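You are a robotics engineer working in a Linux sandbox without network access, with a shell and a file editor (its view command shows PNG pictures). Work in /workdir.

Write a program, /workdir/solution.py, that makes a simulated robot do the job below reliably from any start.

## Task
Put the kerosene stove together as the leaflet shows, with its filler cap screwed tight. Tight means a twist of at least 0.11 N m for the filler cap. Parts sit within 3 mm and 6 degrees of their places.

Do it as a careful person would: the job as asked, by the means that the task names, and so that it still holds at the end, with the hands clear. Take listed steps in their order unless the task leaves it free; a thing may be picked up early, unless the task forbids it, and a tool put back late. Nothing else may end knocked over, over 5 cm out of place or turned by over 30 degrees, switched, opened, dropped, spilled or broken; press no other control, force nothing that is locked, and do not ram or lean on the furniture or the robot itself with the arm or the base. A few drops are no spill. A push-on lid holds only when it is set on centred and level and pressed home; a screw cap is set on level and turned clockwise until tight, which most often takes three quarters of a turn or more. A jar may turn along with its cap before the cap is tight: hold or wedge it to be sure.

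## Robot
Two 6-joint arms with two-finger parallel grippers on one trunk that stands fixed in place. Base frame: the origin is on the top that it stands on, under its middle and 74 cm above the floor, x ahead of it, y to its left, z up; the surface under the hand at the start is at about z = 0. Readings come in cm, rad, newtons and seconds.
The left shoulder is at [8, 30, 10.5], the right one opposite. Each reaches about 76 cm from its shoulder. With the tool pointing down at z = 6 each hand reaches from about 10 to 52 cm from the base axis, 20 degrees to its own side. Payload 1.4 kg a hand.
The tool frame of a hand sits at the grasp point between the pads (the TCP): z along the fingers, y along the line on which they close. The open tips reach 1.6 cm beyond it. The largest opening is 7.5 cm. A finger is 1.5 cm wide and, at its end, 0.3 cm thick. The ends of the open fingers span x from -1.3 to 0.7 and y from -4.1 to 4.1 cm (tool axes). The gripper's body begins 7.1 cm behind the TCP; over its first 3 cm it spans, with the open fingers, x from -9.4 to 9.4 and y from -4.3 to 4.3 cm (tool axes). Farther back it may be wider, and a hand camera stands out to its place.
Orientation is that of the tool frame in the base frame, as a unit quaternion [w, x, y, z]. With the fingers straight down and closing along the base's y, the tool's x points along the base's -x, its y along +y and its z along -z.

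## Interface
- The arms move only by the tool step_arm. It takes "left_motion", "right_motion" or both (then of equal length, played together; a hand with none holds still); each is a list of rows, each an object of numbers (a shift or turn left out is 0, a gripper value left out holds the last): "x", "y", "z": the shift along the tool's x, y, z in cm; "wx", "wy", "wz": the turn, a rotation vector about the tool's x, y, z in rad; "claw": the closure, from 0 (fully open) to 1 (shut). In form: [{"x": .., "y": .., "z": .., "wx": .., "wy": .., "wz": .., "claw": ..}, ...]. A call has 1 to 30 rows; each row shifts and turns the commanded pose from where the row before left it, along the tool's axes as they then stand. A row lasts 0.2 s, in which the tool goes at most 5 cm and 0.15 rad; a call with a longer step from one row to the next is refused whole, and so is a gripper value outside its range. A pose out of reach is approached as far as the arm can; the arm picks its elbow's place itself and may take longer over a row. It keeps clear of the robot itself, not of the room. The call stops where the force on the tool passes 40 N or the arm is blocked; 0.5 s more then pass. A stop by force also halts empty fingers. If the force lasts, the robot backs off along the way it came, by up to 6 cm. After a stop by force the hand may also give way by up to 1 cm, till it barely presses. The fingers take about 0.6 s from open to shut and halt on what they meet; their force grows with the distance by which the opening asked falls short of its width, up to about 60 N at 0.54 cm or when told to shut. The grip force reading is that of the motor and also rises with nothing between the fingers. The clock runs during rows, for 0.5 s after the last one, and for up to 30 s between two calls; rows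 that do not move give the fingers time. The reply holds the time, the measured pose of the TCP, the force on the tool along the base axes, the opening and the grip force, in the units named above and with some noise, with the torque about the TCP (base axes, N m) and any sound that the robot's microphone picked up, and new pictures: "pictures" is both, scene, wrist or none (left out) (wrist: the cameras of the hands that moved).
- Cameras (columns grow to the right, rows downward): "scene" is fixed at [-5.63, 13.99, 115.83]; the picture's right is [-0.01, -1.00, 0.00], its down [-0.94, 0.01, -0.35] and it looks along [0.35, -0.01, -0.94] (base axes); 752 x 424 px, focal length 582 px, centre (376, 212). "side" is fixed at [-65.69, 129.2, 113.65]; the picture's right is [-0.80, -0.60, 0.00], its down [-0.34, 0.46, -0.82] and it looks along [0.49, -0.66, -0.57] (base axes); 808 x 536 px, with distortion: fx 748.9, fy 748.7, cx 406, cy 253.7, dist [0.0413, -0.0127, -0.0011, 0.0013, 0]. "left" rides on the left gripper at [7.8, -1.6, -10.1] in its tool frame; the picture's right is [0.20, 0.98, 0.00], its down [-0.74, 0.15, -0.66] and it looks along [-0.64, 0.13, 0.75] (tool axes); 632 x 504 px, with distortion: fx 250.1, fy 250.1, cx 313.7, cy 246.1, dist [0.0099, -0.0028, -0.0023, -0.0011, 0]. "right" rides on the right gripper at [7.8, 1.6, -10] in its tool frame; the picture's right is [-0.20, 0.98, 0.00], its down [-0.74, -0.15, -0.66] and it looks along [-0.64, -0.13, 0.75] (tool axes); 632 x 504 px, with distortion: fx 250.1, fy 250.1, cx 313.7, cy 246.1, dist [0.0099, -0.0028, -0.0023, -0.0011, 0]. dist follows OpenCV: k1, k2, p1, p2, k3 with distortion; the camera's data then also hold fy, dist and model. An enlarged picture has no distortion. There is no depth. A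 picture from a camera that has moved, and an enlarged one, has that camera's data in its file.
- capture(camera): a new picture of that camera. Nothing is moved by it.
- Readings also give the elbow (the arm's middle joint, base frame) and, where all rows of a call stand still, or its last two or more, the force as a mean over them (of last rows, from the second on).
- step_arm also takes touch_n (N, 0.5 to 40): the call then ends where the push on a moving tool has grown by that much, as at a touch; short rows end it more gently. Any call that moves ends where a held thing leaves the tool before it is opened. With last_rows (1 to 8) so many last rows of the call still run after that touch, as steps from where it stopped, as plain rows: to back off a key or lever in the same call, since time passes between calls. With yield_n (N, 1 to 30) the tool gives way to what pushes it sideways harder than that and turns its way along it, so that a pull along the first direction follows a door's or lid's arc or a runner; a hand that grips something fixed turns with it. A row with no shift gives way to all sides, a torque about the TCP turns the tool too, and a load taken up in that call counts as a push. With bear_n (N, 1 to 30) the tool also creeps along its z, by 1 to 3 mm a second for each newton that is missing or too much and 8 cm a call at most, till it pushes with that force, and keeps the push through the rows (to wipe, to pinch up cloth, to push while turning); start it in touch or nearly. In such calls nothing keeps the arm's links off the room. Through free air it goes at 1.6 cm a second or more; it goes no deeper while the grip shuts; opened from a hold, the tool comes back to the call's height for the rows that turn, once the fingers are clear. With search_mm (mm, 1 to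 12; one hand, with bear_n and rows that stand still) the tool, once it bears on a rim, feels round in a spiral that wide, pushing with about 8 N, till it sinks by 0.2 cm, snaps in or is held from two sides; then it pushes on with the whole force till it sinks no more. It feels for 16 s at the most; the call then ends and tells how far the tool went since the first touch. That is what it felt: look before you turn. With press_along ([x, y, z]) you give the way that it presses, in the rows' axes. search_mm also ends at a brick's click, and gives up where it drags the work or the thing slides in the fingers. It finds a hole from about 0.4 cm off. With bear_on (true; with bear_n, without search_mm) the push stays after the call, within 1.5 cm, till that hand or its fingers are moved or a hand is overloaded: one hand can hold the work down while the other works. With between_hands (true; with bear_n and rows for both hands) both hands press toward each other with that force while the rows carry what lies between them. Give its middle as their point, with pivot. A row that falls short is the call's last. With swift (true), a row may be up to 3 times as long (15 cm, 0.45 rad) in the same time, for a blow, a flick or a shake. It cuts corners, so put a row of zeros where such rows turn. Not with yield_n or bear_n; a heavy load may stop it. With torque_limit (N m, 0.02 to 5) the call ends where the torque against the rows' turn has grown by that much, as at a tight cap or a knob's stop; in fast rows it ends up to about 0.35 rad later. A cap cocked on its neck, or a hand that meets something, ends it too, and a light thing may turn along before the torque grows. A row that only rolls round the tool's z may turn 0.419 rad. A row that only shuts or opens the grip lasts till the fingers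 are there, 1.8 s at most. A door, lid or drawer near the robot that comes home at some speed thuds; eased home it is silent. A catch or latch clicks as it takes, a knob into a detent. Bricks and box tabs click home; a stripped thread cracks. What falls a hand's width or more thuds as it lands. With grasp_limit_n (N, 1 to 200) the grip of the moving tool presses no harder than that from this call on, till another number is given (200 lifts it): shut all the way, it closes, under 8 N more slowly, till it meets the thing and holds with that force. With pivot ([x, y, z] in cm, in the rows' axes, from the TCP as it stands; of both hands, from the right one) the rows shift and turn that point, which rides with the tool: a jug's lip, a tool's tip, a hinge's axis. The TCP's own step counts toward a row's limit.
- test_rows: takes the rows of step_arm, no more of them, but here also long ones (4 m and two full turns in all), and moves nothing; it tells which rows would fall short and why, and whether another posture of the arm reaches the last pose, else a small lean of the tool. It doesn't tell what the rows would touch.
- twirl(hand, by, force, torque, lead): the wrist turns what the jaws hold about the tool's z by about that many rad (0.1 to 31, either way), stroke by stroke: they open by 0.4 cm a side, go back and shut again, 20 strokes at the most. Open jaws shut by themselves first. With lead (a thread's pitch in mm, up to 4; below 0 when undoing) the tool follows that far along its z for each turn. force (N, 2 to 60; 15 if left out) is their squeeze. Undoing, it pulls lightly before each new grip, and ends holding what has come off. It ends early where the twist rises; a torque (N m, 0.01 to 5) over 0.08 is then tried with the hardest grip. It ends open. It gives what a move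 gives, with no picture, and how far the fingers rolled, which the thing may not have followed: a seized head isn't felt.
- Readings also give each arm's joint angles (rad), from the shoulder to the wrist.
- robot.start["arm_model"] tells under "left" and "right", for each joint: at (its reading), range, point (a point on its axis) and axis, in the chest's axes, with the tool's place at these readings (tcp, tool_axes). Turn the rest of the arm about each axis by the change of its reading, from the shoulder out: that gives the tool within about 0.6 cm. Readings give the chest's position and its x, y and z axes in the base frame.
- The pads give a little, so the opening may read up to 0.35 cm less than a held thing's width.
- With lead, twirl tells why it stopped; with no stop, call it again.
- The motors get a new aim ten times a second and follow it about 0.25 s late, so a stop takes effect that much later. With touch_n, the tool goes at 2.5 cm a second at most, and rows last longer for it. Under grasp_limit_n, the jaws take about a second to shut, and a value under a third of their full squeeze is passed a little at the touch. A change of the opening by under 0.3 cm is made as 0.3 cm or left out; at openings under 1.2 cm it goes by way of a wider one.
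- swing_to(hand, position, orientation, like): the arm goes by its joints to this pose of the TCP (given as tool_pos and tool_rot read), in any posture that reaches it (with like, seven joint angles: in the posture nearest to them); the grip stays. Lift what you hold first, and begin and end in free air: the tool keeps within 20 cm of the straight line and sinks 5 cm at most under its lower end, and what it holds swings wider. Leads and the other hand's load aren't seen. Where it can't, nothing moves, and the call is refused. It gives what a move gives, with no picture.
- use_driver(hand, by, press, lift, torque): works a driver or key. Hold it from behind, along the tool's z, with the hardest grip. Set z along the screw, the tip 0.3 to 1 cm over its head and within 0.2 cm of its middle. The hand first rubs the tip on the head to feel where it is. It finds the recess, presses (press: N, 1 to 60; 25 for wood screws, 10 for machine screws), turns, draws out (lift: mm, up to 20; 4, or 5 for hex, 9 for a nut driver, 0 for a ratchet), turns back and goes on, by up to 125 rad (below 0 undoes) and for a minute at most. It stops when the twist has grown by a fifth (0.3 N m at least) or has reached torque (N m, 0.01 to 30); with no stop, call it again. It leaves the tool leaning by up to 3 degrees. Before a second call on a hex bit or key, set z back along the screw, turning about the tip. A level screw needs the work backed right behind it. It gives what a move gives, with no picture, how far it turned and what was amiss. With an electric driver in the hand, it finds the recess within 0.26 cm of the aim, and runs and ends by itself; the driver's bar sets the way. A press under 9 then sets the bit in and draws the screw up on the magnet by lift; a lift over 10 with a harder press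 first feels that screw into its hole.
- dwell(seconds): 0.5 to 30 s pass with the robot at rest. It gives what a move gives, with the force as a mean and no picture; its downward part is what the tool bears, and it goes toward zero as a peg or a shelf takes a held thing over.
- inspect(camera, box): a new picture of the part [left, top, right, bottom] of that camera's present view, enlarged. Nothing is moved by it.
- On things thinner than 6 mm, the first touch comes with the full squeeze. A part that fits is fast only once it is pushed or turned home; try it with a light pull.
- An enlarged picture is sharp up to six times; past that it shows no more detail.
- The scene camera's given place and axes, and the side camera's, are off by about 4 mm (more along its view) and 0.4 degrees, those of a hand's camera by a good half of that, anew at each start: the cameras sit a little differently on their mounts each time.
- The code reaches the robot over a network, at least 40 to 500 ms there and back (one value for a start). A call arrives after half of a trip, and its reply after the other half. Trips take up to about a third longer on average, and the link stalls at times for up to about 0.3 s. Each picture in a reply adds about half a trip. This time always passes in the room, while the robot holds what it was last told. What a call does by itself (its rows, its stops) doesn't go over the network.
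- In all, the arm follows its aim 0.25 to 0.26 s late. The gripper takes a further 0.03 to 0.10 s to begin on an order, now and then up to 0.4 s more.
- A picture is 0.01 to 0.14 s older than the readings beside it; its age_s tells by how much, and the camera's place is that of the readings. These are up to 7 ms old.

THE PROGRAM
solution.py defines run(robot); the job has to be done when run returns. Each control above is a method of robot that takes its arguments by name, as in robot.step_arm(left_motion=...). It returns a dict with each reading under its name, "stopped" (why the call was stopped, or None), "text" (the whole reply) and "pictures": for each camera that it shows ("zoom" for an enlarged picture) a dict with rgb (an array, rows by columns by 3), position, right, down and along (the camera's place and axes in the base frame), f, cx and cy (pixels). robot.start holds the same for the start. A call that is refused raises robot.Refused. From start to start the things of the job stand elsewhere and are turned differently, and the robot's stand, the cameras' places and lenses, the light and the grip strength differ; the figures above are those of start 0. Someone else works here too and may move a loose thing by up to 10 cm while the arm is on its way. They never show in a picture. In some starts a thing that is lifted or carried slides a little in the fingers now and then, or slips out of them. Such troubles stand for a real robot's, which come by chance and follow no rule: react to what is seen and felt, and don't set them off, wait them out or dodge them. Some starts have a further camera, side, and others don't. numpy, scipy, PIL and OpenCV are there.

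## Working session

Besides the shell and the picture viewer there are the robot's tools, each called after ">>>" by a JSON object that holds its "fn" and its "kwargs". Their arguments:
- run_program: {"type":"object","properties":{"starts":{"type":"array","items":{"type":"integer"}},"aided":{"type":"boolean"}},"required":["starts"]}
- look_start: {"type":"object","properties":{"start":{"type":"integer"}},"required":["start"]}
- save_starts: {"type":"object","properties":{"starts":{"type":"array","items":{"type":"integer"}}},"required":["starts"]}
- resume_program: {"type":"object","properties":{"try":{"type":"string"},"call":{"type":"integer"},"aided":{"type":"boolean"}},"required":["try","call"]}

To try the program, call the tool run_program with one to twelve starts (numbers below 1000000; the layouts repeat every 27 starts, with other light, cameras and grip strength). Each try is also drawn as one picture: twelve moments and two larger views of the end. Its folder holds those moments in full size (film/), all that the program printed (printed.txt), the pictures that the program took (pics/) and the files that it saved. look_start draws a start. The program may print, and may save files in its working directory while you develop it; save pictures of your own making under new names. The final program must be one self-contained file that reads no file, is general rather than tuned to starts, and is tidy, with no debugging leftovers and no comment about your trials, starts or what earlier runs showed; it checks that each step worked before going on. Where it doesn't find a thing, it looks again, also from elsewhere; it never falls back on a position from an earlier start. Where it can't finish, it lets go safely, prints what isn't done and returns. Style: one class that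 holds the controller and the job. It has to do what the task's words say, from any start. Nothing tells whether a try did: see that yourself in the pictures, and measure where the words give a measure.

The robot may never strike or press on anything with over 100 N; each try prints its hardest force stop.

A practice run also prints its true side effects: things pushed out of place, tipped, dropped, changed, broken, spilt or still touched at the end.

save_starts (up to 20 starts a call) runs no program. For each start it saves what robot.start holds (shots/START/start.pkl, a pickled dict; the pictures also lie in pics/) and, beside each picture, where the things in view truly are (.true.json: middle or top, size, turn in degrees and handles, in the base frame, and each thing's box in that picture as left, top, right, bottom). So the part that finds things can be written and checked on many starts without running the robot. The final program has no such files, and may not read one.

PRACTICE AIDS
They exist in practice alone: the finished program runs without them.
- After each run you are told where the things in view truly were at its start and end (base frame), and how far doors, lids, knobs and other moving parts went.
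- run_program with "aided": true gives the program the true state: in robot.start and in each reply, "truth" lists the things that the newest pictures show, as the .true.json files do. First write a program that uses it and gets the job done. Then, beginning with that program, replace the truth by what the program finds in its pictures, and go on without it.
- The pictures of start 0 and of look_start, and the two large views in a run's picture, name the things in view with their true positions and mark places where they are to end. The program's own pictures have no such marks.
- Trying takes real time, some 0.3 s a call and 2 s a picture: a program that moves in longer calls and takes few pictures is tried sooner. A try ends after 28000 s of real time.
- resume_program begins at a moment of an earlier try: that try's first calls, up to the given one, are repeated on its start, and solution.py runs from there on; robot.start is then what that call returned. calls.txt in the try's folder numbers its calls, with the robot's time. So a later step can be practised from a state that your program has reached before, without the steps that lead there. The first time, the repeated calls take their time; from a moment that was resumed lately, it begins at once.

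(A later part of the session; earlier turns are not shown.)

View /workdir/w/m0.png

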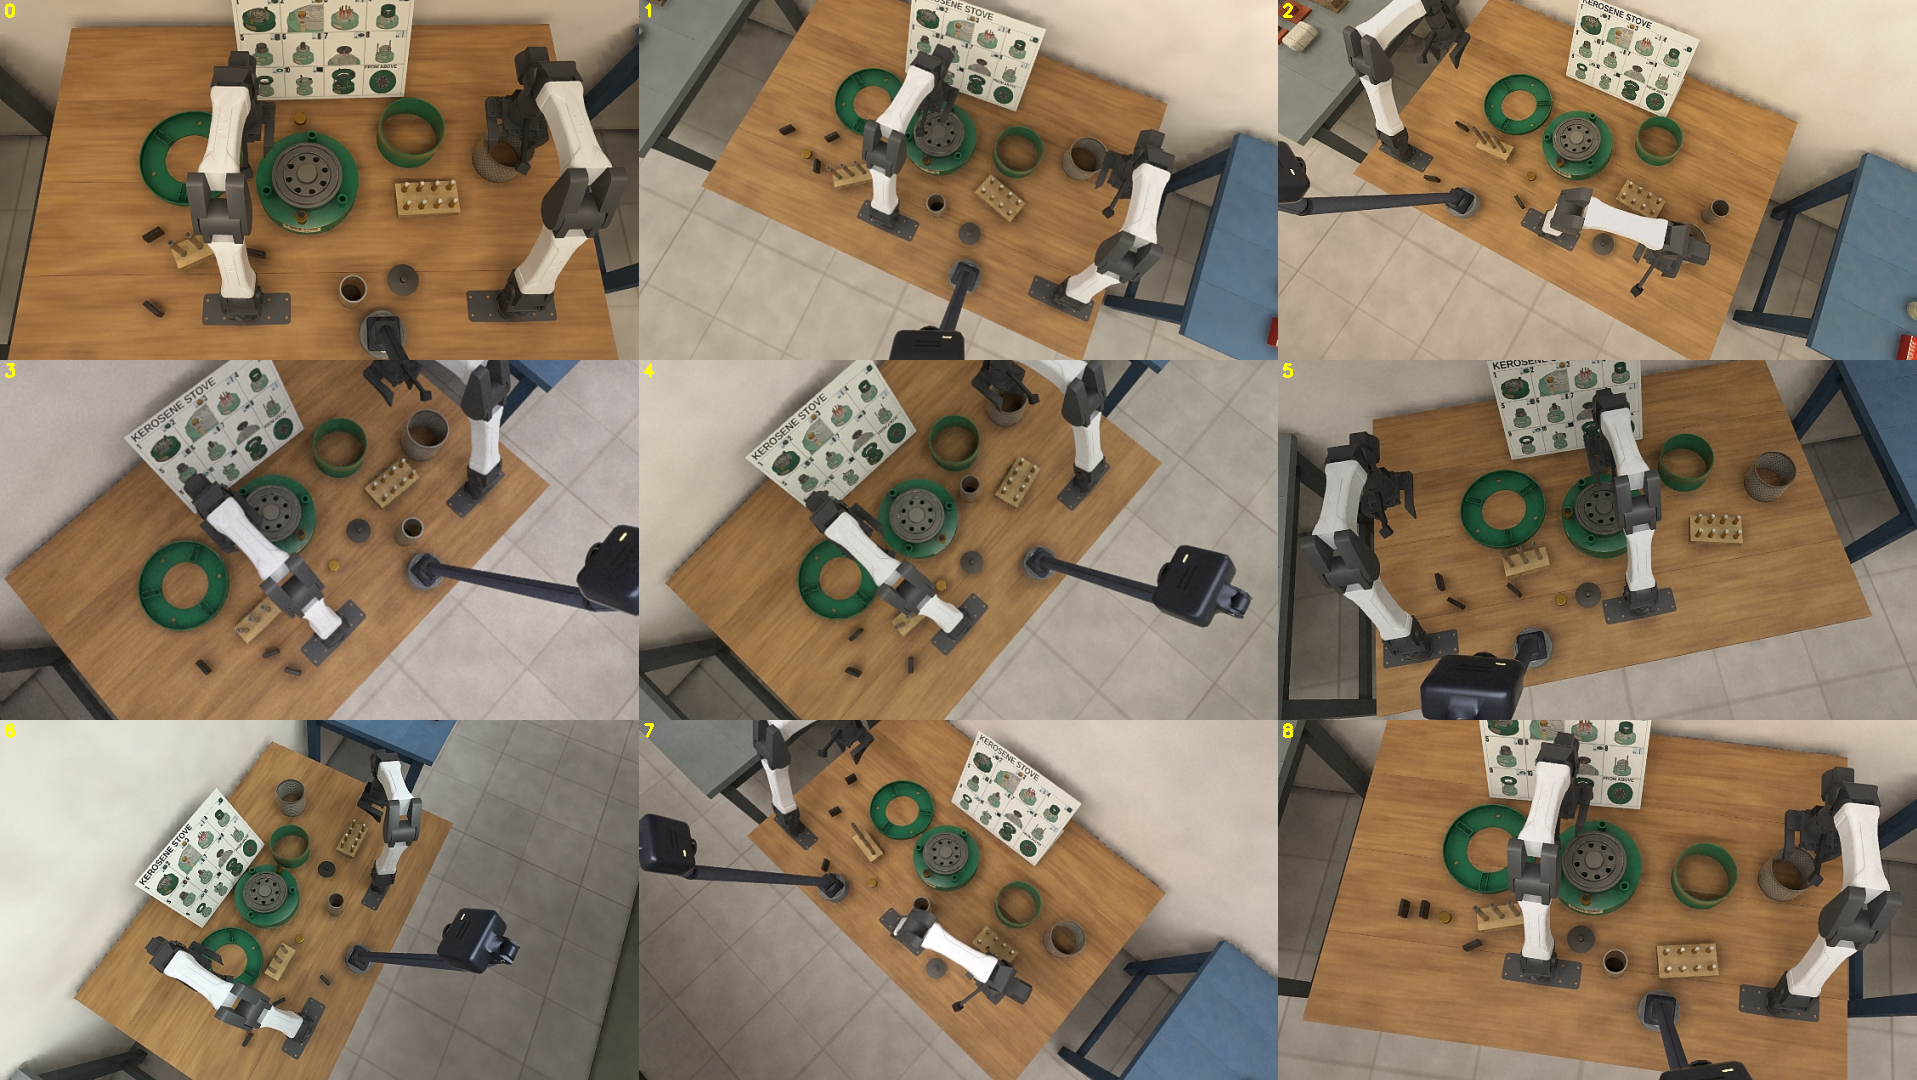

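View /workdir/w/m1.png

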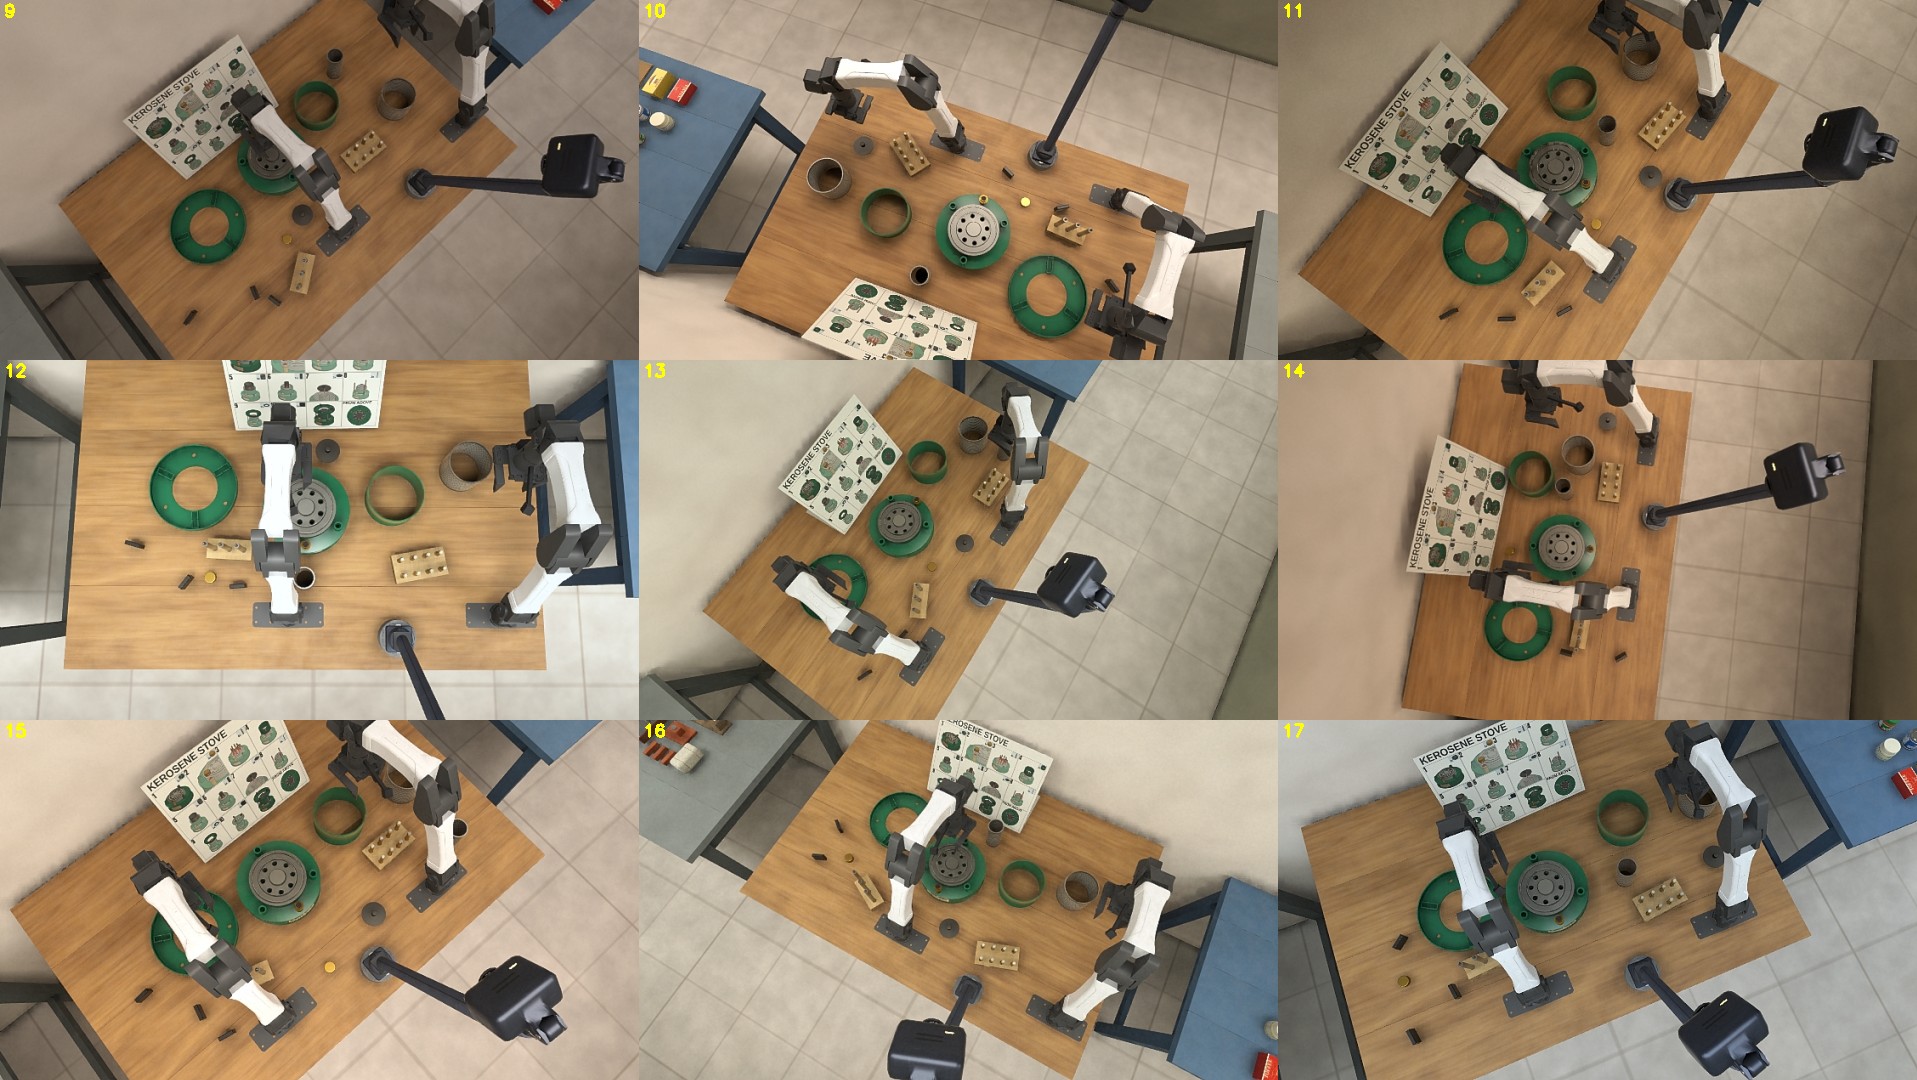

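View /workdir/w/m2.png

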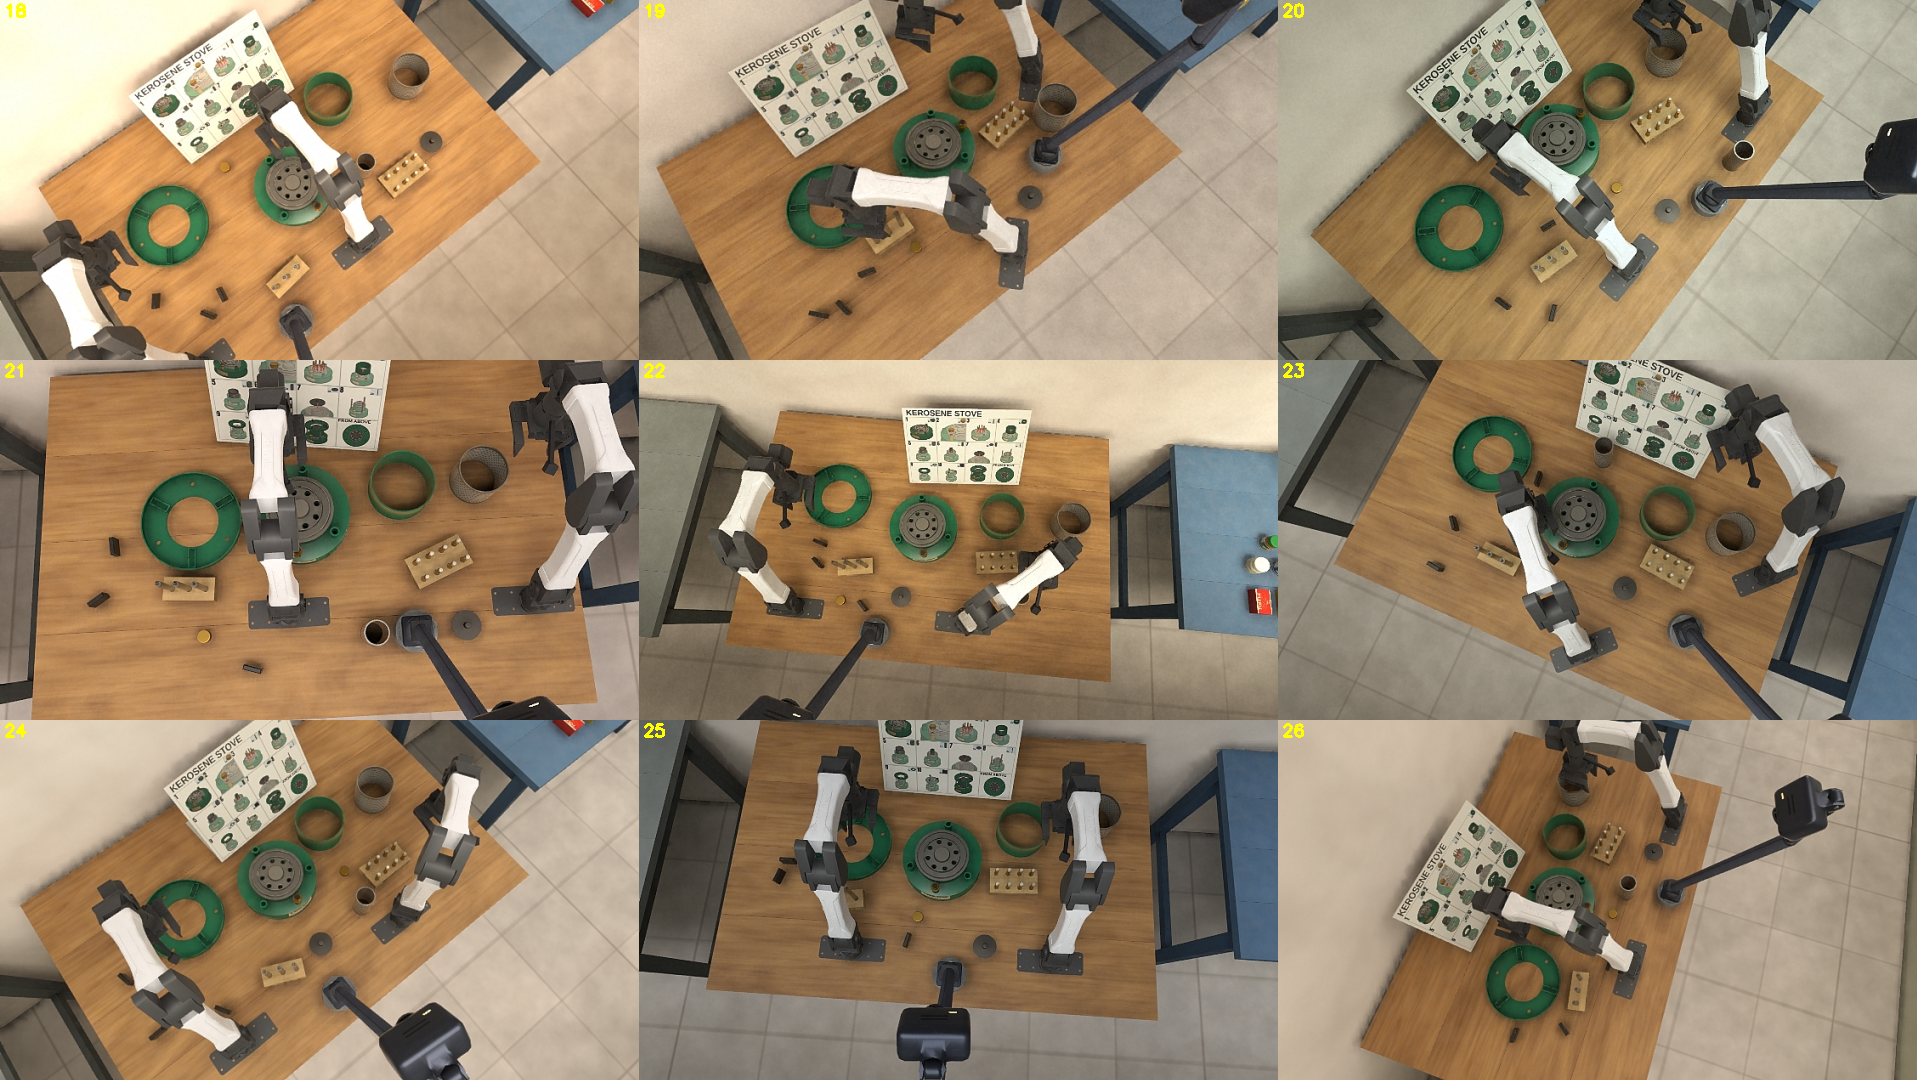

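```bash
cd /workdir; cat > w/tab.py <<'E'
import pickle,json,numpy as np
for s in range(30):
    d=pickle.load(open(f'shots/{s}/start.pkl','rb'))
    T=json.load(open(f'shots/{s}/pics/000_scene.true.json'))['things']
    am=d['arm_model']; ch=np.array(d['chest position'])
    print(s,'chest',d['chest position'],np.round(d['chest axes'][0],2),'L',am['left']['point'][0],'R',am['right']['point'][0],'Lp',d['left_tool_pos'],'Rp',d['right_tool_pos'], list(d['pictures']), 'cam',d['pictures']['scene']['position'],d['pictures']['scene']['f'],d['pictures']['scene']['rgb'].shape, d['pictures']['left']['rgb'].shape,d['pictures']['left']['f'])
    seen=set()
    o=[]
    for t in T:
        if t['name'] in seen: continue
        seen.add(t['name']); o.append(f"{t['name']} {t['centre'][:2]} {t['size']} {t['yaw']}")
    print('     ', '; '.join(o))
E
python3 w/tab.py
```

```text
0 chest [0.02, -0.0, 10.5] [1. 0. 0.] L [6.0, 30.0, -4.09] R [6.0, -30.0, -4.09] Lp [39.2, 29.54, 12.2] Rp [39.2, -29.53, 12.53] ['scene', 'right', 'left', 'side'] cam [ -5.63  13.99 115.83] 582.5 (424, 752, 3) (504, 632, 3) 250.1
      stove tank [35.1, 16.1] [24.0, 24.0, 10.4] -97.0; wick tube [28.8, -7.3] [1.2, 1.2, 6.3] -88.0; draught drum [47.6, -9.3] [15.6, 15.6, 7.8] -84.0; wide burner sleeve [41.6, -31.3] [11.9, 11.9, 9.8] 95.0; narrow burner sleeve [8.7, 6.6] [5.7, 5.7, 11.4] 82.0; flame spreader [11.9, -5.7] [7.2, 7.2, 3.0] 69.0; stove leg [18.1, 44.5] [1.4, 1.4, 14.9] -66.0
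1 chest [0.01, 0.0, 10.49] [1. 0. 0.] L [6.0, 30.0, -4.09] R [6.0, -30.0, -4.09] Lp [39.48, 29.51, 12.56] Rp [39.96, -29.52, 12.68] ['scene', 'right', 'left', 'side'] cam [1.0000e-01 3.1000e+00 1.2243e+02] 439.3 (424, 752, 3) (504, 632, 3) 250.1
      stove tank [37.6, 25.7] [24.0, 24.0, 10.4] -89.0; wick tube [26.7, 5.3] [1.2, 1.2, 6.3] -107.0; draught drum [43.3, 0.1] [15.6, 15.6, 7.8] -85.0; wide burner sleeve [49.5, -20.6] [11.9, 11.9, 9.8] 101.0; narrow burner sleeve [15.9, 16.7] [5.7, 5.7, 11.4] -82.0; flame spreader [12.7, 3.9] [7.2, 7.2, 3.0] -70.0; stove leg [12.1, 49.8] [1.4, 1.4, 14.9] -53.0
2 chest [0.0, 0.01, 10.5] [1. 0. 0.] L [6.0, 30.0, -4.09] R [6.0, -30.0, -4.09] Lp [39.67, 29.59, 12.89] Rp [8.68, -63.92, 12.94] ['scene', 'right', 'left', 'side'] cam [ -5.09 -53.31 114.3 ] 402.6 (424, 752, 3) (504, 632, 3) 250.1
      stove tank [36.0, -24.4] [24.0, 24.0, 10.4] -95.0; wick tube [26.5, -47.2] [1.2, 1.2, 6.3] -94.0; draught drum [50.2, -49.1] [15.6, 15.6, 7.8] 173.0; wide burner sleeve [20.8, -70.9] [11.9, 11.9, 9.8] 159.0; narrow burner sleeve [34.7, -75.7] [5.7, 5.7, 11.4] -46.0; flame spreader [9.5, -48.0] [7.2, 7.2, 3.0] -44.0; stove leg [21.7, 5.4] [1.4, 1.4, 14.9] -87.0
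3 chest [-0.01, 0.01, 10.51] [1. 0. 0.] L [6.0, 30.0, -4.09] R [6.0, -30.0, -4.09] Lp [39.16, 29.51, 12.18] Rp [39.69, -29.59, 12.4] ['scene', 'right', 'left', 'side'] cam [  9.43  31.15 114.61] 472.4 (424, 752, 3) (504, 632, 3) 250.1
      stove tank [40.9, 19.7] [24.0, 24.0, 10.4] -82.0; wick tube [22.7, -7.0] [1.2, 1.2, 6.3] -94.0; draught drum [42.6, -8.7] [15.6, 15.6, 7.8] -11.0; wide burner sleeve [27.6, -28.8] [11.9, 11.9, 9.8] 82.0; narrow burner sleeve [10.8, -3.8] [5.7, 5.7, 11.4] 166.0; flame spreader [21.4, 4.5] [7.2, 7.2, 3.0] -79.0; stove leg [23.0, 46.4] [1.4, 1.4, 14.9] -90.0
4 chest [0.01, -0.01, 10.48] [1. 0. 0.] L [6.0, 30.0, -4.09] R [6.0, -30.0, -4.09] Lp [39.79, 29.54, 11.44] Rp [39.73, -29.54, 12.38] ['scene', 'right', 'left', 'side'] cam [ 11.86  23.07 120.74] 454.1 (424, 752, 3) (504, 632, 3) 250.1
      stove tank [36.8, 14.5] [24.0, 24.0, 10.4] -91.0; wick tube [18.6, -10.3] [1.2, 1.2, 6.3] -80.0; draught drum [44.6, -10.9] [15.6, 15.6, 7.8] -90.0; wide burner sleeve [41.0, -31.8] [11.9, 11.9, 9.8] 52.0; narrow burner sleeve [30.8, -2.4] [5.7, 5.7, 11.4] -92.0; flame spreader [15.8, 13.4] [7.2, 7.2, 3.0] 95.0; stove leg [18.8, 41.2] [1.4, 1.4, 14.9] -96.0
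5 chest [0.01, 0.01, 10.51] [1. 0. 0.] L [6.0, 30.0, -4.09] R [6.0, -30.0, -4.09] Lp [39.58, 29.51, 12.14] Rp [39.63, -29.51, 12.4] ['scene', 'right', 'left', 'side'] cam [-15.32 -14.92 117.21] 501.1 (424, 752, 3) (504, 632, 3) 250.1
      stove tank [33.2, -25.5] [24.0, 24.0, 10.4] 178.0; wick tube [22.2, -50.7] [1.2, 1.2, 6.3] -104.0; draught drum [45.2, -52.9] [15.6, 15.6, 7.8] -82.0; wide burner sleeve [35.1, -75.7] [11.9, 11.9, 9.8] -98.0; narrow burner sleeve [50.6, -27.8] [5.7, 5.7, 11.4] 88.0; flame spreader [11.5, -16.7] [7.2, 7.2, 3.0] -84.0; stove leg [23.4, 2.6] [1.4, 1.4, 14.9] -85.0
6 chest [0.02, -0.0, 10.52] [1. 0. 0.] L [6.0, 30.0, -4.09] R [6.0, -30.0, -4.09] Lp [39.69, 29.5, 12.09] Rp [17.92, -53.4, 12.37] ['scene', 'right', 'left', 'side'] cam [  4.79  20.12 116.69] 365.0 (424, 752, 3) (504, 632, 3) 250.1
      stove tank [41.8, -4.0] [24.0, 24.0, 10.4] 2.0; wick tube [22.5, -37.3] [1.2, 1.2, 6.3] -88.0; draught drum [45.0, -26.3] [15.6, 15.6, 7.8] -87.0; wide burner sleeve [56.0, -45.9] [11.9, 11.9, 9.8] -90.0; narrow burner sleeve [17.0, -12.9] [5.7, 5.7, 11.4] -157.0; flame spreader [27.9, -25.9] [7.2, 7.2, 3.0] -22.0; stove leg [24.5, 18.9] [1.4, 1.4, 14.9] -90.0
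7 chest [0.0, 0.0, 10.49] [1. 0. 0.] L [6.0, 30.0, -4.09] R [6.0, -30.0, -4.09] Lp [39.29, 29.55, 12.54] Rp [8.63, -63.94, 12.93] ['scene', 'right', 'left', 'side'] cam [  5.32 -57.21 123.07] 401.3 (424, 752, 3) (504, 632, 3) 250.1
      stove tank [36.4, -22.8] [24.0, 24.0, 10.4] -89.0; wick tube [21.4, -52.9] [1.2, 1.2, 6.3] -88.0; draught drum [40.4, -54.1] [15.6, 15.6, 7.8] 17.0; wide burner sleeve [41.7, -73.9] [11.9, 11.9, 9.8] -79.0; narrow burner sleeve [16.4, -30.4] [5.7, 5.7, 11.4] 40.0; flame spreader [4.5, -47.7] [7.2, 7.2, 3.0] -95.0; stove leg [20.6, 6.5] [1.4, 1.4, 14.9] -99.0
8 chest [0.01, -0.0, 10.5] [1. 0. 0.] L [6.0, 30.0, -4.09] R [6.0, -30.0, -4.09] Lp [39.73, 29.55, 12.09] Rp [39.59, -29.53, 12.39] ['scene', 'right', 'left', 'side'] cam [ -5.26  14.13 121.82] 560.2 (424, 752, 3) (504, 632, 3) 250.1
      stove tank [34.0, 20.4] [24.0, 24.0, 10.4] -94.0; wick tube [10.1, -1.1] [1.2, 1.2, 6.3] -80.0; draught drum [35.2, -7.9] [15.6, 15.6, 7.8] -70.0; wide burner sleeve [38.3, -29.1] [11.9, 11.9, 9.8] 139.0; narrow burner sleeve [9.4, 12.1] [5.7, 5.7, 11.4] -81.0; flame spreader [15.2, 21.3] [7.2, 7.2, 3.0] -87.0; stove leg [16.8, 45.8] [1.4, 1.4, 14.9] -74.0
9 chest [0.01, -0.01, 10.49] [1. 0. 0.] L [6.0, 30.0, -4.09] R [6.0, -30.0, -4.09] Lp [39.59, 29.54, 12.03] Rp [39.83, -29.51, 12.4] ['scene', 'right', 'left', 'side'] cam [  4.74  43.63 122.83] 424.5 (424, 752, 3) (504, 632, 3) 250.1
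      stove tank [39.7, 31.8] [24.0, 24.0, 10.4] 91.0; wick tube [19.6, 11.8] [1.2, 1.2, 6.3] -93.0; draught drum [44.6, 7.9] [15.6, 15.6, 7.8] -88.0; wide burner sleeve [27.3, -14.4] [11.9, 11.9, 9.8] -147.0; narrow burner sleeve [51.7, -7.2] [5.7, 5.7, 11.4] -69.0; flame spreader [19.1, 37.0] [7.2, 7.2, 3.0] -25.0; stove leg [2.5, 52.7] [1.4, 1.4, 14.9] -54.0
10 chest [-0.0, 0.01, 10.51] [1. 0. 0.] L [6.0, 30.0, -4.09] R [6.0, -30.0, -4.09] Lp [39.7, 29.51, 12.52] Rp [8.65, -63.99, 12.67] ['scene', 'right', 'left', 'side'] cam [ 49.03 -13.04 119.47] 413.6 (424, 752, 3) (504, 632, 3) 250.1
      stove tank [34.1, -14.0] [24.0, 24.0, 10.4] -88.0; wick tube [17.2, -38.8] [1.2, 1.2, 6.3] -126.0; draught drum [38.5, -43.0] [15.6, 15.6, 7.8] 152.0; wide burner sleeve [34.5, -65.6] [11.9, 11.9, 9.8] -11.0; narrow burner sleeve [53.0, -24.4] [5.7, 5.7, 11.4] -123.0; flame spreader [18.5, -61.6] [7.2, 7.2, 3.0] -152.0; stove leg [22.8, 19.2] [1.4, 1.4, 14.9] -94.0
11 chest [-0.01, -0.0, 10.5] [1. 0. 0.] L [6.0, 30.0, -4.09] R [6.0, -30.0, -4.09] Lp [39.83, 29.55, 11.85] Rp [39.55, -29.58, 12.6] ['scene', 'right', 'left', 'side'] cam [  6.58  35.05 118.36] 459.5 (424, 752, 3) (504, 632, 3) 250.1
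      stove tank [35.1, 14.6] [24.0, 24.0, 10.4] -86.0; wick tube [14.9, -10.9] [1.2, 1.2, 6.3] -98.0; draught drum [45.9, -9.7] [15.6, 15.6, 7.8] -88.0; wide burner sleeve [34.2, -32.3] [11.9, 11.9, 9.8] -6.0; narrow burner sleeve [29.3, -4.1] [5.7, 5.7, 11.4] 169.0; flame spreader [10.6, -0.5] [7.2, 7.2, 3.0] 93.0; stove leg [20.7, 47.9] [1.4, 1.4, 14.9] -100.0
12 chest [0.0, -0.0, 10.51] [1. 0. 0.] L [6.0, 30.0, -4.09] R [6.0, -30.0, -4.09] Lp [39.63, 29.54, 12.68] Rp [39.79, -29.54, 11.26] ['scene', 'right', 'left', 'side'] cam [ 11.42  21.8  123.14] 507.9 (424, 752, 3) (504, 632, 3) 250.1
      stove tank [35.0, 25.0] [24.0, 24.0, 10.4] -90.0; wick tube [16.9, -1.9] [1.2, 1.2, 6.3] -79.0; draught drum [39.2, 0.4] [15.6, 15.6, 7.8] -102.0; wide burner sleeve [47.6, -19.7] [11.9, 11.9, 9.8] 127.0; narrow burner sleeve [16.0, 25.3] [5.7, 5.7, 11.4] 121.0; flame spreader [53.5, 18.9] [7.2, 7.2, 3.0] -67.0; stove leg [24.4, 50.4] [1.4, 1.4, 14.9] -93.0
13 chest [0.0, -0.01, 10.48] [1. 0. 0.] L [6.0, 30.0, -4.09] R [6.0, -30.0, -4.09] Lp [39.62, 29.51, 12.05] Rp [19.27, -52.93, 12.49] ['scene', 'right', 'left', 'side'] cam [-6.0000e-02  1.5880e+01  1.1805e+02] 368.5 (424, 752, 3) (504, 632, 3) 250.1
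      stove tank [39.7, -4.7] [24.0, 24.0, 10.4] -4.0; wick tube [17.7, -32.5] [1.2, 1.2, 6.3] -92.0; draught drum [46.9, -32.5] [15.6, 15.6, 7.8] -86.0; wide burner sleeve [38.0, -52.7] [11.9, 11.9, 9.8] 46.0; narrow burner sleeve [23.5, -54.6] [5.7, 5.7, 11.4] -71.0; flame spreader [16.0, -12.7] [7.2, 7.2, 3.0] 145.0; stove leg [15.7, 18.3] [1.4, 1.4, 14.9] -62.0
14 chest [0.01, -0.02, 10.49] [1. 0. 0.] L [6.0, 30.0, -4.09] R [6.0, -30.0, -4.09] Lp [39.63, 29.56, 12.12] Rp [39.68, -29.54, 12.41] ['scene', 'right', 'left', 'side'] cam [ 18.45  21.07 117.54] 363.4 (424, 752, 3) (504, 632, 3) 250.1
      stove tank [32.3, 16.2] [24.0, 24.0, 10.4] -86.0; wick tube [16.1, -5.6] [1.2, 1.2, 6.3] -89.0; draught drum [47.7, -9.4] [15.6, 15.6, 7.8] -92.0; wide burner sleeve [31.3, -18.6] [11.9, 11.9, 9.8] 87.0; narrow burner sleeve [34.6, -5.0] [5.7, 5.7, 11.4] 106.0; flame spreader [22.6, -35.2] [7.2, 7.2, 3.0] 78.0; stove leg [22.1, 48.9] [1.4, 1.4, 14.9] -93.0
15 chest [0.0, 0.0, 10.49] [1. 0. 0.] L [6.0, 30.0, -4.09] R [6.0, -30.0, -4.09] Lp [39.9, 29.58, 12.68] Rp [39.67, -29.53, 12.71] ['scene', 'right', 'left', 'side'] cam [  4.57  18.17 120.9 ] 484.5 (424, 752, 3) (504, 632, 3) 250.1
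      stove tank [36.4, 6.1] [24.0, 24.0, 10.4] -94.0; wick tube [22.0, -21.2] [1.2, 1.2, 6.3] -89.0; draught drum [40.6, -20.7] [15.6, 15.6, 7.8] -174.0; wide burner sleeve [36.7, -43.6] [11.9, 11.9, 9.8] -90.0; narrow burner sleeve [13.8, -41.5] [5.7, 5.7, 11.4] -120.0; flame spreader [11.6, -9.2] [7.2, 7.2, 3.0] -105.0; stove leg [21.7, 33.6] [1.4, 1.4, 14.9] -107.0
16 chest [-0.01, 0.02, 10.51] [1. 0. 0.] L [6.0, 30.0, -4.09] R [6.0, -30.0, -4.09] Lp [39.64, 29.56, 12.0] Rp [39.75, -29.53, 12.38] ['scene', 'right', 'left', 'side'] cam [ -3.38   1.14 114.51] 383.6 (424, 752, 3) (504, 632, 3) 250.1
      stove tank [35.0, 25.0] [24.0, 24.0, 10.4] -90.0; wick tube [10.9, 0.9] [1.2, 1.2, 6.3] -71.0; draught drum [41.5, 0.3] [15.6, 15.6, 7.8] -79.0; wide burner sleeve [48.1, -18.3] [11.9, 11.9, 9.8] -86.0; narrow burner sleeve [54.2, 17.5] [5.7, 5.7, 11.4] 135.0; flame spreader [15.5, 15.8] [7.2, 7.2, 3.0] 124.0; stove leg [15.2, 51.1] [1.4, 1.4, 14.9] -119.0
17 chest [-0.01, 0.0, 10.5] [1. 0. 0.] L [6.0, 30.0, -4.09] R [6.0, -30.0, -4.09] Lp [39.68, 29.5, 12.34] Rp [39.64, -29.5, 12.41] ['scene', 'right', 'left', 'side'] cam [ -1.36  14.83 123.12] 488.8 (424, 752, 3) (504, 632, 3) 250.1
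      stove tank [32.5, 16.5] [24.0, 24.0, 10.4] -89.0; wick tube [15.3, -8.6] [1.2, 1.2, 6.3] -84.0; draught drum [45.8, -13.2] [15.6, 15.6, 7.8] 68.0; wide burner sleeve [43.4, -38.3] [11.9, 11.9, 9.8] 80.0; narrow burner sleeve [28.6, -6.9] [5.7, 5.7, 11.4] -83.0; flame spreader [24.3, -35.5] [7.2, 7.2, 3.0] -170.0; stove leg [20.0, 44.4] [1.4, 1.4, 14.9] -86.0
18 chest [0.01, -0.01, 10.5] [1. 0. 0.] L [6.0, 30.0, -4.09] R [6.0, -30.0, -4.09] Lp [39.74, 29.53, 12.07] Rp [39.66, -29.52, 12.4] ['scene', 'right', 'left', 'side'] cam [  7.51 -15.26 124.22] 465.9 (424, 752, 3) (504, 632, 3) 250.1
      stove tank [32.5, -23.4] [24.0, 24.0, 10.4] -81.0; wick tube [12.5, -48.1] [1.2, 1.2, 6.3] -89.0; draught drum [48.9, -49.4] [15.6, 15.6, 7.8] -86.0; wide burner sleeve [38.8, -74.7] [11.9, 11.9, 9.8] -64.0; narrow burner sleeve [23.9, -44.2] [5.7, 5.7, 11.4] -76.0; flame spreader [17.7, -67.8] [7.2, 7.2, 3.0] -59.0; stove leg [11.3, -1.8] [1.4, 1.4, 14.9] -84.0
19 chest [-0.01, -0.01, 10.49] [1. 0. 0.] L [6.0, 30.0, -4.09] R [6.0, -30.0, -4.09] Lp [39.69, 29.53, 13.09] Rp [39.58, -29.55, 12.82] ['scene', 'right', 'left', 'side'] cam [ 18.77  53.53 108.97] 457.1 (424, 752, 3) (504, 632, 3) 250.1
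      stove tank [33.1, 3.9] [24.0, 24.0, 10.4] -46.0; wick tube [14.6, -3.0] [1.2, 1.2, 6.3] -127.0; draught drum [24.9, -21.8] [15.6, 15.6, 7.8] 53.0; wide burner sleeve [-1.4, -15.6] [11.9, 11.9, 9.8] 139.0; narrow burner sleeve [16.1, 25.4] [5.7, 5.7, 11.4] 88.0; flame spreader [2.9, 13.3] [7.2, 7.2, 3.0] 107.0; stove leg [43.9, 33.4] [1.4, 1.4, 14.9] -134.0
20 chest [0.01, 0.01, 10.5] [1. 0. 0.] L [6.0, 30.0, -4.09] R [6.0, -30.0, -4.09] Lp [39.74, 29.51, 11.53] Rp [39.64, -29.59, 12.37] ['scene', 'right', 'left', 'side'] cam [  9.28  40.98 118.19] 477.3 (424, 752, 3) (504, 632, 3) 250.1
      stove tank [44.6, 15.6] [24.0, 24.0, 10.4] -1.0; wick tube [26.2, -4.3] [1.2, 1.2, 6.3] -106.0; draught drum [44.0, -7.2] [15.6, 15.6, 7.8] -80.0; wide burner sleeve [38.4, -28.7] [11.9, 11.9, 9.8] -153.0; narrow burner sleeve [1.4, -14.3] [5.7, 5.7, 11.4] -46.0; flame spreader [7.3, 10.3] [7.2, 7.2, 3.0] -9.0; stove leg [24.2, 46.3] [1.4, 1.4, 14.9] -104.0
21 chest [0.02, 0.01, 10.5] [1. 0. 0.] L [6.0, 30.0, -4.09] R [6.0, -30.0, -4.09] Lp [39.59, 29.54, 12.12] Rp [39.71, -29.58, 12.4] ['scene', 'right', 'left', 'side'] cam [ -0.48  22.57 123.06] 582.5 (424, 752, 3) (504, 632, 3) 250.1
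      stove tank [29.9, 25.9] [24.0, 24.0, 10.4] -97.0; wick tube [12.3, -3.2] [1.2, 1.2, 6.3] -67.0; draught drum [35.7, 0.6] [15.6, 15.6, 7.8] -86.0; wide burner sleeve [37.0, -18.6] [11.9, 11.9, 9.8] -123.0; narrow burner sleeve [0.1, 10.1] [5.7, 5.7, 11.4] -2.0; flame spreader [0.7, -12.7] [7.2, 7.2, 3.0] -170.0; stove leg [13.2, 57.7] [1.4, 1.4, 14.9] -94.0
22 chest [0.01, 0.01, 10.5] [1. 0. 0.] L [6.0, 30.0, -4.09] R [6.0, -30.0, -4.09] Lp [39.49, 29.56, 11.38] Rp [18.19, -53.07, 13.45] ['scene', 'right', 'left', 'side'] cam [  6.88 -27.68 124.69] 402.1 (424, 752, 3) (504, 632, 3) 250.1
      stove tank [38.2, -12.7] [24.0, 24.0, 10.4] -82.0; wick tube [25.5, -35.1] [1.2, 1.2, 6.3] -82.0; draught drum [45.2, -40.5] [15.6, 15.6, 7.8] -80.0; wide burner sleeve [45.1, -65.4] [11.9, 11.9, 9.8] -61.0; narrow burner sleeve [16.4, -47.9] [5.7, 5.7, 11.4] -129.0; flame spreader [13.0, -7.2] [7.2, 7.2, 3.0] 98.0; stove leg [21.3, 14.1] [1.4, 1.4, 14.9] -81.0
23 chest [-0.0, 0.01, 10.51] [1. 0. 0.] L [6.0, 30.0, -4.09] R [6.0, -30.0, -4.09] Lp [39.68, 29.47, 12.49] Rp [39.5, -29.49, 12.53] ['scene', 'right', 'left', 'side'] cam [ 17.56  20.92 119.6 ] 453.1 (424, 752, 3) (504, 632, 3) 250.1
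      stove tank [43.3, 16.7] [24.0, 24.0, 10.4] -138.0; wick tube [22.4, 2.6] [1.2, 1.2, 6.3] -140.0; draught drum [34.5, -8.4] [15.6, 15.6, 7.8] -132.0; wide burner sleeve [21.5, -23.4] [11.9, 11.9, 9.8] 71.0; narrow burner sleeve [59.1, 2.4] [5.7, 5.7, 11.4] -118.0; flame spreader [18.3, 11.7] [7.2, 7.2, 3.0] 58.0; stove leg [43.5, 46.3] [1.4, 1.4, 14.9] -138.0
24 chest [0.01, 0.01, 10.52] [1. 0. 0.] L [6.0, 30.0, -4.09] R [6.0, -30.0, -4.09] Lp [39.61, 29.54, 12.16] Rp [17.13, -53.78, 12.52] ['scene', 'right', 'left', 'side'] cam [ -0.14   7.84 120.13] 462.9 (424, 752, 3) (504, 632, 3) 250.1
      stove tank [38.7, -6.6] [24.0, 24.0, 10.4] -88.0; wick tube [20.0, -31.4] [1.2, 1.2, 6.3] -89.0; draught drum [45.5, -28.5] [15.6, 15.6, 7.8] -90.0; wide burner sleeve [43.7, -49.7] [11.9, 11.9, 9.8] -7.0; narrow burner sleeve [16.4, -22.5] [5.7, 5.7, 11.4] -8.0; flame spreader [14.8, -5.0] [7.2, 7.2, 3.0] -49.0; stove leg [16.4, 12.8] [1.4, 1.4, 14.9] -114.0
25 chest [-0.0, -0.0, 10.5] [1. 0. 0.] L [6.0, 30.0, -4.09] R [6.0, -30.0, -4.09] Lp [39.66, 29.53, 12.7] Rp [39.63, -29.61, 12.68] ['scene', 'right', 'left', 'side'] cam [ -6.91  -2.86 127.39] 491.2 (424, 752, 3) (504, 632, 3) 250.1
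      stove tank [34.7, 4.7] [24.0, 24.0, 10.4] -97.0; wick tube [27.6, -12.5] [1.2, 1.2, 6.3] -87.0; draught drum [46.5, -19.6] [15.6, 15.6, 7.8] -77.0; wide burner sleeve [51.9, -43.1] [11.9, 11.9, 9.8] -143.0; narrow burner sleeve [24.2, -36.5] [5.7, 5.7, 11.4] -23.0; flame spreader [9.3, -10.0] [7.2, 7.2, 3.0] -87.0; stove leg [19.6, 38.0] [1.4, 1.4, 14.9] -80.0
26 chest [0.01, -0.01, 10.5] [1. 0. 0.] L [6.0, 30.0, -4.09] R [6.0, -30.0, -4.09] Lp [39.72, 29.52, 12.15] Rp [39.8, -29.55, 12.41] ['scene', 'right', 'left', 'side'] cam [ 11.91  45.31 121.41] 406.1 (424, 752, 3) (504, 632, 3) 250.1
      stove tank [36.5, 15.4] [24.0, 24.0, 10.4] -92.0; wick tube [26.1, -6.5] [1.2, 1.2, 6.3] -98.0; draught drum [43.5, -8.9] [15.6, 15.6, 7.8] 3.0; wide burner sleeve [47.6, -30.2] [11.9, 11.9, 9.8] 142.0; narrow burner sleeve [15.4, 4.1] [5.7, 5.7, 11.4] -49.0; flame spreader [10.1, -14.8] [7.2, 7.2, 3.0] -174.0; stove leg [19.6, 46.7] [1.4, 1.4, 14.9] -79.0
27 chest [0.01, 0.0, 10.5] [1. 0. 0.] L [6.0, 30.0, -4.09] R [6.0, -30.0, -4.09] Lp [39.21, 29.54, 12.22] Rp [39.2, -29.53, 12.53] ['scene', 'right', 'left', 'side'] cam [-20.86  19.77 147.44] 582.5 (424, 752, 3) (504, 632, 3) 250.1
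      stove tank [35.1, 16.1] [24.0, 24.0, 10.4] -97.0; wick tube [28.8, -7.3] [1.2, 1.2, 6.3] -88.0; draught drum [47.6, -9.3] [15.6, 15.6, 7.8] -84.0; wide burner sleeve [41.6, -31.3] [11.9, 11.9, 9.8] 95.0; narrow burner sleeve [8.7, 6.6] [5.7, 5.7, 11.4] 82.0; flame spreader [11.9, -5.7] [7.2, 7.2, 3.0] 69.0; stove leg [18.1, 44.5] [1.4, 1.4, 14.9] -66.0
28 chest [0.0, -0.0, 10.52] [1. 0. 0.] L [6.0, 30.0, -4.09] R [6.0, -30.0, -4.09] Lp [39.52, 29.5, 12.56] Rp [39.98, -29.53, 12.67] ['scene', 'right', 'left', 'side'] cam [-11.73  10.61 120.35] 563.2 (424, 752, 3) (504, 632, 3) 250.1
      stove tank [37.6, 25.7] [24.0, 24.0, 10.4] -89.0; wick tube [26.7, 5.3] [1.2, 1.2, 6.3] -107.0; draught drum [43.3, 0.1] [15.6, 15.6, 7.8] -85.0; wide burner sleeve [49.5, -20.6] [11.9, 11.9, 9.8] 101.0; narrow burner sleeve [15.9, 16.7] [5.7, 5.7, 11.4] -82.0; flame spreader [12.7, 3.9] [7.2, 7.2, 3.0] -70.0; stove leg [12.1, 49.8] [1.4, 1.4, 14.9] -53.0
29 chest [-0.0, 0.0, 10.51] [1. 0. 0.] L [6.0, 30.0, -4.09] R [6.0, -30.0, -4.09] Lp [39.68, 29.59, 12.88] Rp [8.7, -63.91, 12.94] ['scene', 'right', 'left', 'side'] cam [  2.41 -58.22 114.61] 402.8 (424, 752, 3) (504, 632, 3) 250.1
      stove tank [36.0, -24.4] [24.0, 24.0, 10.4] -95.0; wick tube [26.5, -47.2] [1.2, 1.2, 6.3] -94.0; draught drum [50.2, -49.1] [15.6, 15.6, 7.8] 173.0; wide burner sleeve [20.8, -70.9] [11.9, 11.9, 9.8] 159.0; narrow burner sleeve [34.7, -75.7] [5.7, 5.7, 11.4] -46.0; flame spreader [9.5, -48.0] [7.2, 7.2, 3.0] -44.0; stove leg [21.7, 5.4] [1.4, 1.4, 14.9] -87.0
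```

```bash
cd /workdir; cat > solution.py <<'E'
import numpy as np
from PIL import Image
def run(robot):
    p=robot.start['pictures']['scene']
    print(p['rgb'].shape)
    k=0
    for box in ([305,50,465,150],[305,60,385,105],[385,60,465,105],[305,100,385,150],[385,100,465,150]):
        r=robot.inspect(camera='scene',box=box)
        z=r['pictures']['zoom']
        print({a:(b if a!='rgb' else b.shape) for a,b in z.items()})
        print(r['text'])
    print(robot.start.get('truth'))
    print([a for a in dir(robot)])
E
```

```text
(no output)
```

>>> {"fn": "run_program", "kwargs": {"starts": [22], "aided": true}}

```text
start 22: the program ran to its end; ended at 3 s after 5 calls; force stops 0; side effects: none; picture: runs/003_start22/film.png
truly, at the start (base frame, cm): stove tank middle [38.2, -12.7, 5.2], turned -82.0 degrees; wick tube middle [25.5, -35.1, 4.0], turned -82.0 degrees; wick tube middle [26.0, -38.6, 4.0], turned -82.0 degrees; wick tube middle [26.5, -42.2, 4.0], turned -82.0 degrees; wick tube middle [27.0, -45.8, 4.0], turned -82.0 degrees; wick tube middle [29.9, -34.5, 4.0], turned -82.0 degrees; wick tube middle [30.4, -38.1, 4.0], turned -82.0 degrees; wick tube middle [30.9, -41.6, 4.0], turned -82.0 degrees; wick tube middle [31.4, -45.2, 4.0], turned -82.0 degrees; draught drum middle [45.2, -40.5, 3.9], turned -80.0 degrees; wide burner sleeve middle [45.1, -65.4, 4.9], turned -61.0 degrees; narrow burner sleeve middle [16.4, -47.9, 5.7], turned -129.0 degrees; flame spreader middle [13.0, -7.2, 1.5], turned 98.0 degrees; stove leg middle [21.3, 14.1, 8.3], turned -81.0 degrees; stove leg middle [22.0, 10.2, 8.3], turned -81.0 degrees; stove leg middle [22.6, 6.2, 8.3], turned -81.0 degrees
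truly, at the end (base frame, cm): stove tank middle [38.2, -12.7, 5.2], turned -82.0 degrees; wick tube middle [25.5, -35.1, 4.0], turned -82.0 degrees; wick tube middle [26.0, -38.6, 4.0], turned -82.0 degrees; wick tube middle [26.5, -42.2, 4.0], turned -82.0 degrees; wick tube middle [27.0, -45.8, 4.0], turned -82.0 degrees; wick tube middle [29.9, -34.5, 4.0], turned -82.0 degrees; wick tube middle [30.4, -38.1, 4.0], turned -82.0 degrees; wick tube middle [30.9, -41.6, 4.0], turned -82.0 degrees; wick tube middle [31.4, -45.2, 4.0], turned -82.0 degrees; draught drum middle [45.2, -40.5, 3.9], turned -80.0 degrees; wide burner sleeve middle [45.1, -65.4, 4.9], turned -61.0 degrees; narrow burner sleeve middle [16.4, -47.9, 5.7], turned -129.0 degrees; flame spreader middle [13.0, -7.2, 1.5], turned 98.0 degrees; stove leg middle [21.3, 14.1, 8.3], turned -81.0 degrees; stove leg middle [22.0, 10.2, 8.3], turned -81.0 degrees; stove leg middle [22.6, 6.2, 8.3], turned -81.0 degrees
82.0, 'tilt': 0, 'foot_top_z': [0.0, 10.4]}, {'name': 'wick tube', 'centre': [25.5, -35.1, 4.0], 'size': [1.2, 1.2, 6.3], 'yaw': -82.0, 'tilt': 0, 'foot_top_z': [0.8, 7.1]}, {'name': 'wick tube', 'centre': [26.0, -38.6, 4.0], 'size': [1.2, 1.2, 6.3], 'yaw': -82.0, 'tilt': 0, 'foot_top_z': [0.8, 7.1]}, {'name': 'wick tube', 'centre': [26.5, -42.2, 4.0], 'size': [1.2, 1.2, 6.3], 'yaw': -82.0, 'tilt': 0, 'foot_top_z': [0.8, 7.1]}, {'name': 'wick tube', 'centre': [27.0, -45.8, 4.0], 'size': [1.2, 1.2, 6.3], 'yaw': -82.0, 'tilt': 0, 'foot_top_z': [0.8, 7.1]}, {'name': 'wick tube', 'centre': [29.9, -34.5, 4.0], 'size': [1.2, 1.2, 6.3], 'yaw': -82.0, 'tilt': 0, 'foot_top_z': [0.8, 7.1]}, {'name': 'wick tube', 'centre': [30.4, -38.1, 4.0], 'size': [1.2, 1.2, 6.3], 'yaw': -82.0, 'tilt': 0, 'foot_top_z':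 [0.8, 7.1]}, {'name': 'wick tube', 'centre': [30.9, -41.6, 4.0], 'size': [1.2, 1.2, 6.3], 'yaw': -82.0, 'tilt': 0, 'foot_top_z': [0.8, 7.1]}, {'name': 'wick tube', 'centre': [31.4, -45.2, 4.0], 'size': [1.2, 1.2, 6.3], 'yaw': -82.0, 'tilt': 0, 'foot_top_z': [0.8, 7.1]}, {'name': 'draught drum', 'centre': [45.2, -40.5, 3.9], 'size': [15.6, 15.6, 7.8], 'yaw': -80.0, 'tilt': 0, 'foot_top_z': [0.0, 7.8]}, {'name': 'wide burner sleeve', 'centre': [45.1, -65.4, 4.9], 'size': [11.9, 11.9, 9.8], 'yaw': -61.0, 'tilt': 0, 'foot_top_z': [0.0, 9.8]}, {'name': 'narrow burner sleeve', 'centre': [16.4, -47.9, 5.7], 'size': [5.7, 5.7, 11.4], 'yaw': -129.0, 'tilt': 0, 'foot_top_z': [0.0, 11.4]}, {'name': 'flame spreader', 'centre': [13.0, -7.2, 1.5], 'size': [7.2, 7.2, 3.0], 'yaw': 98.0, 'tilt': 0, 'foot_top_z': [0.0, 3.0]}, {'name': 'stove leg', 'centre': [21.3, 14.1, 8.3], 'size': [1.4, 1.4, 14.9], 'yaw': -81.0, 'tilt': 0, 'foot_top_z': [0.8, 15.7]}, {'name': 'stove leg', 'centre': [22.0, 10.2, 8.3], 'size': [1.4, 1.4, 14.9], 'yaw': -81.0, 'tilt': 0, 'foot_top_z': [0.8, 15.7]}, {'name': 'stove leg', 'centre': [22.6, 6.2, 8.3], 'size': [1.4, 1.4, 14.9], 'yaw': -81.0, 'tilt': 0, 'foot_top_z': [0.8, 15.7]}]
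['Refused', '__class__', '__copy__', '__deepcopy__', '__delattr__', '__dict__', '__dir__', '__doc__', '__eq__', '__firstlineno__', '__format__', '__ge__', '__getattr__', '__getattribute__', '__getstate__', '__gt__', '__hash__', '__init__', '__init_subclass__', '__le__', '__lt__', '__module__', '__ne__', '__new__', '__reduce__', '__reduce_ex__', '__repr__', '__setattr__', '__sizeof__', '__static_attributes__', '__str__', '__subclasshook__', '__weakref__', '_answer', '_n', 'start']
```

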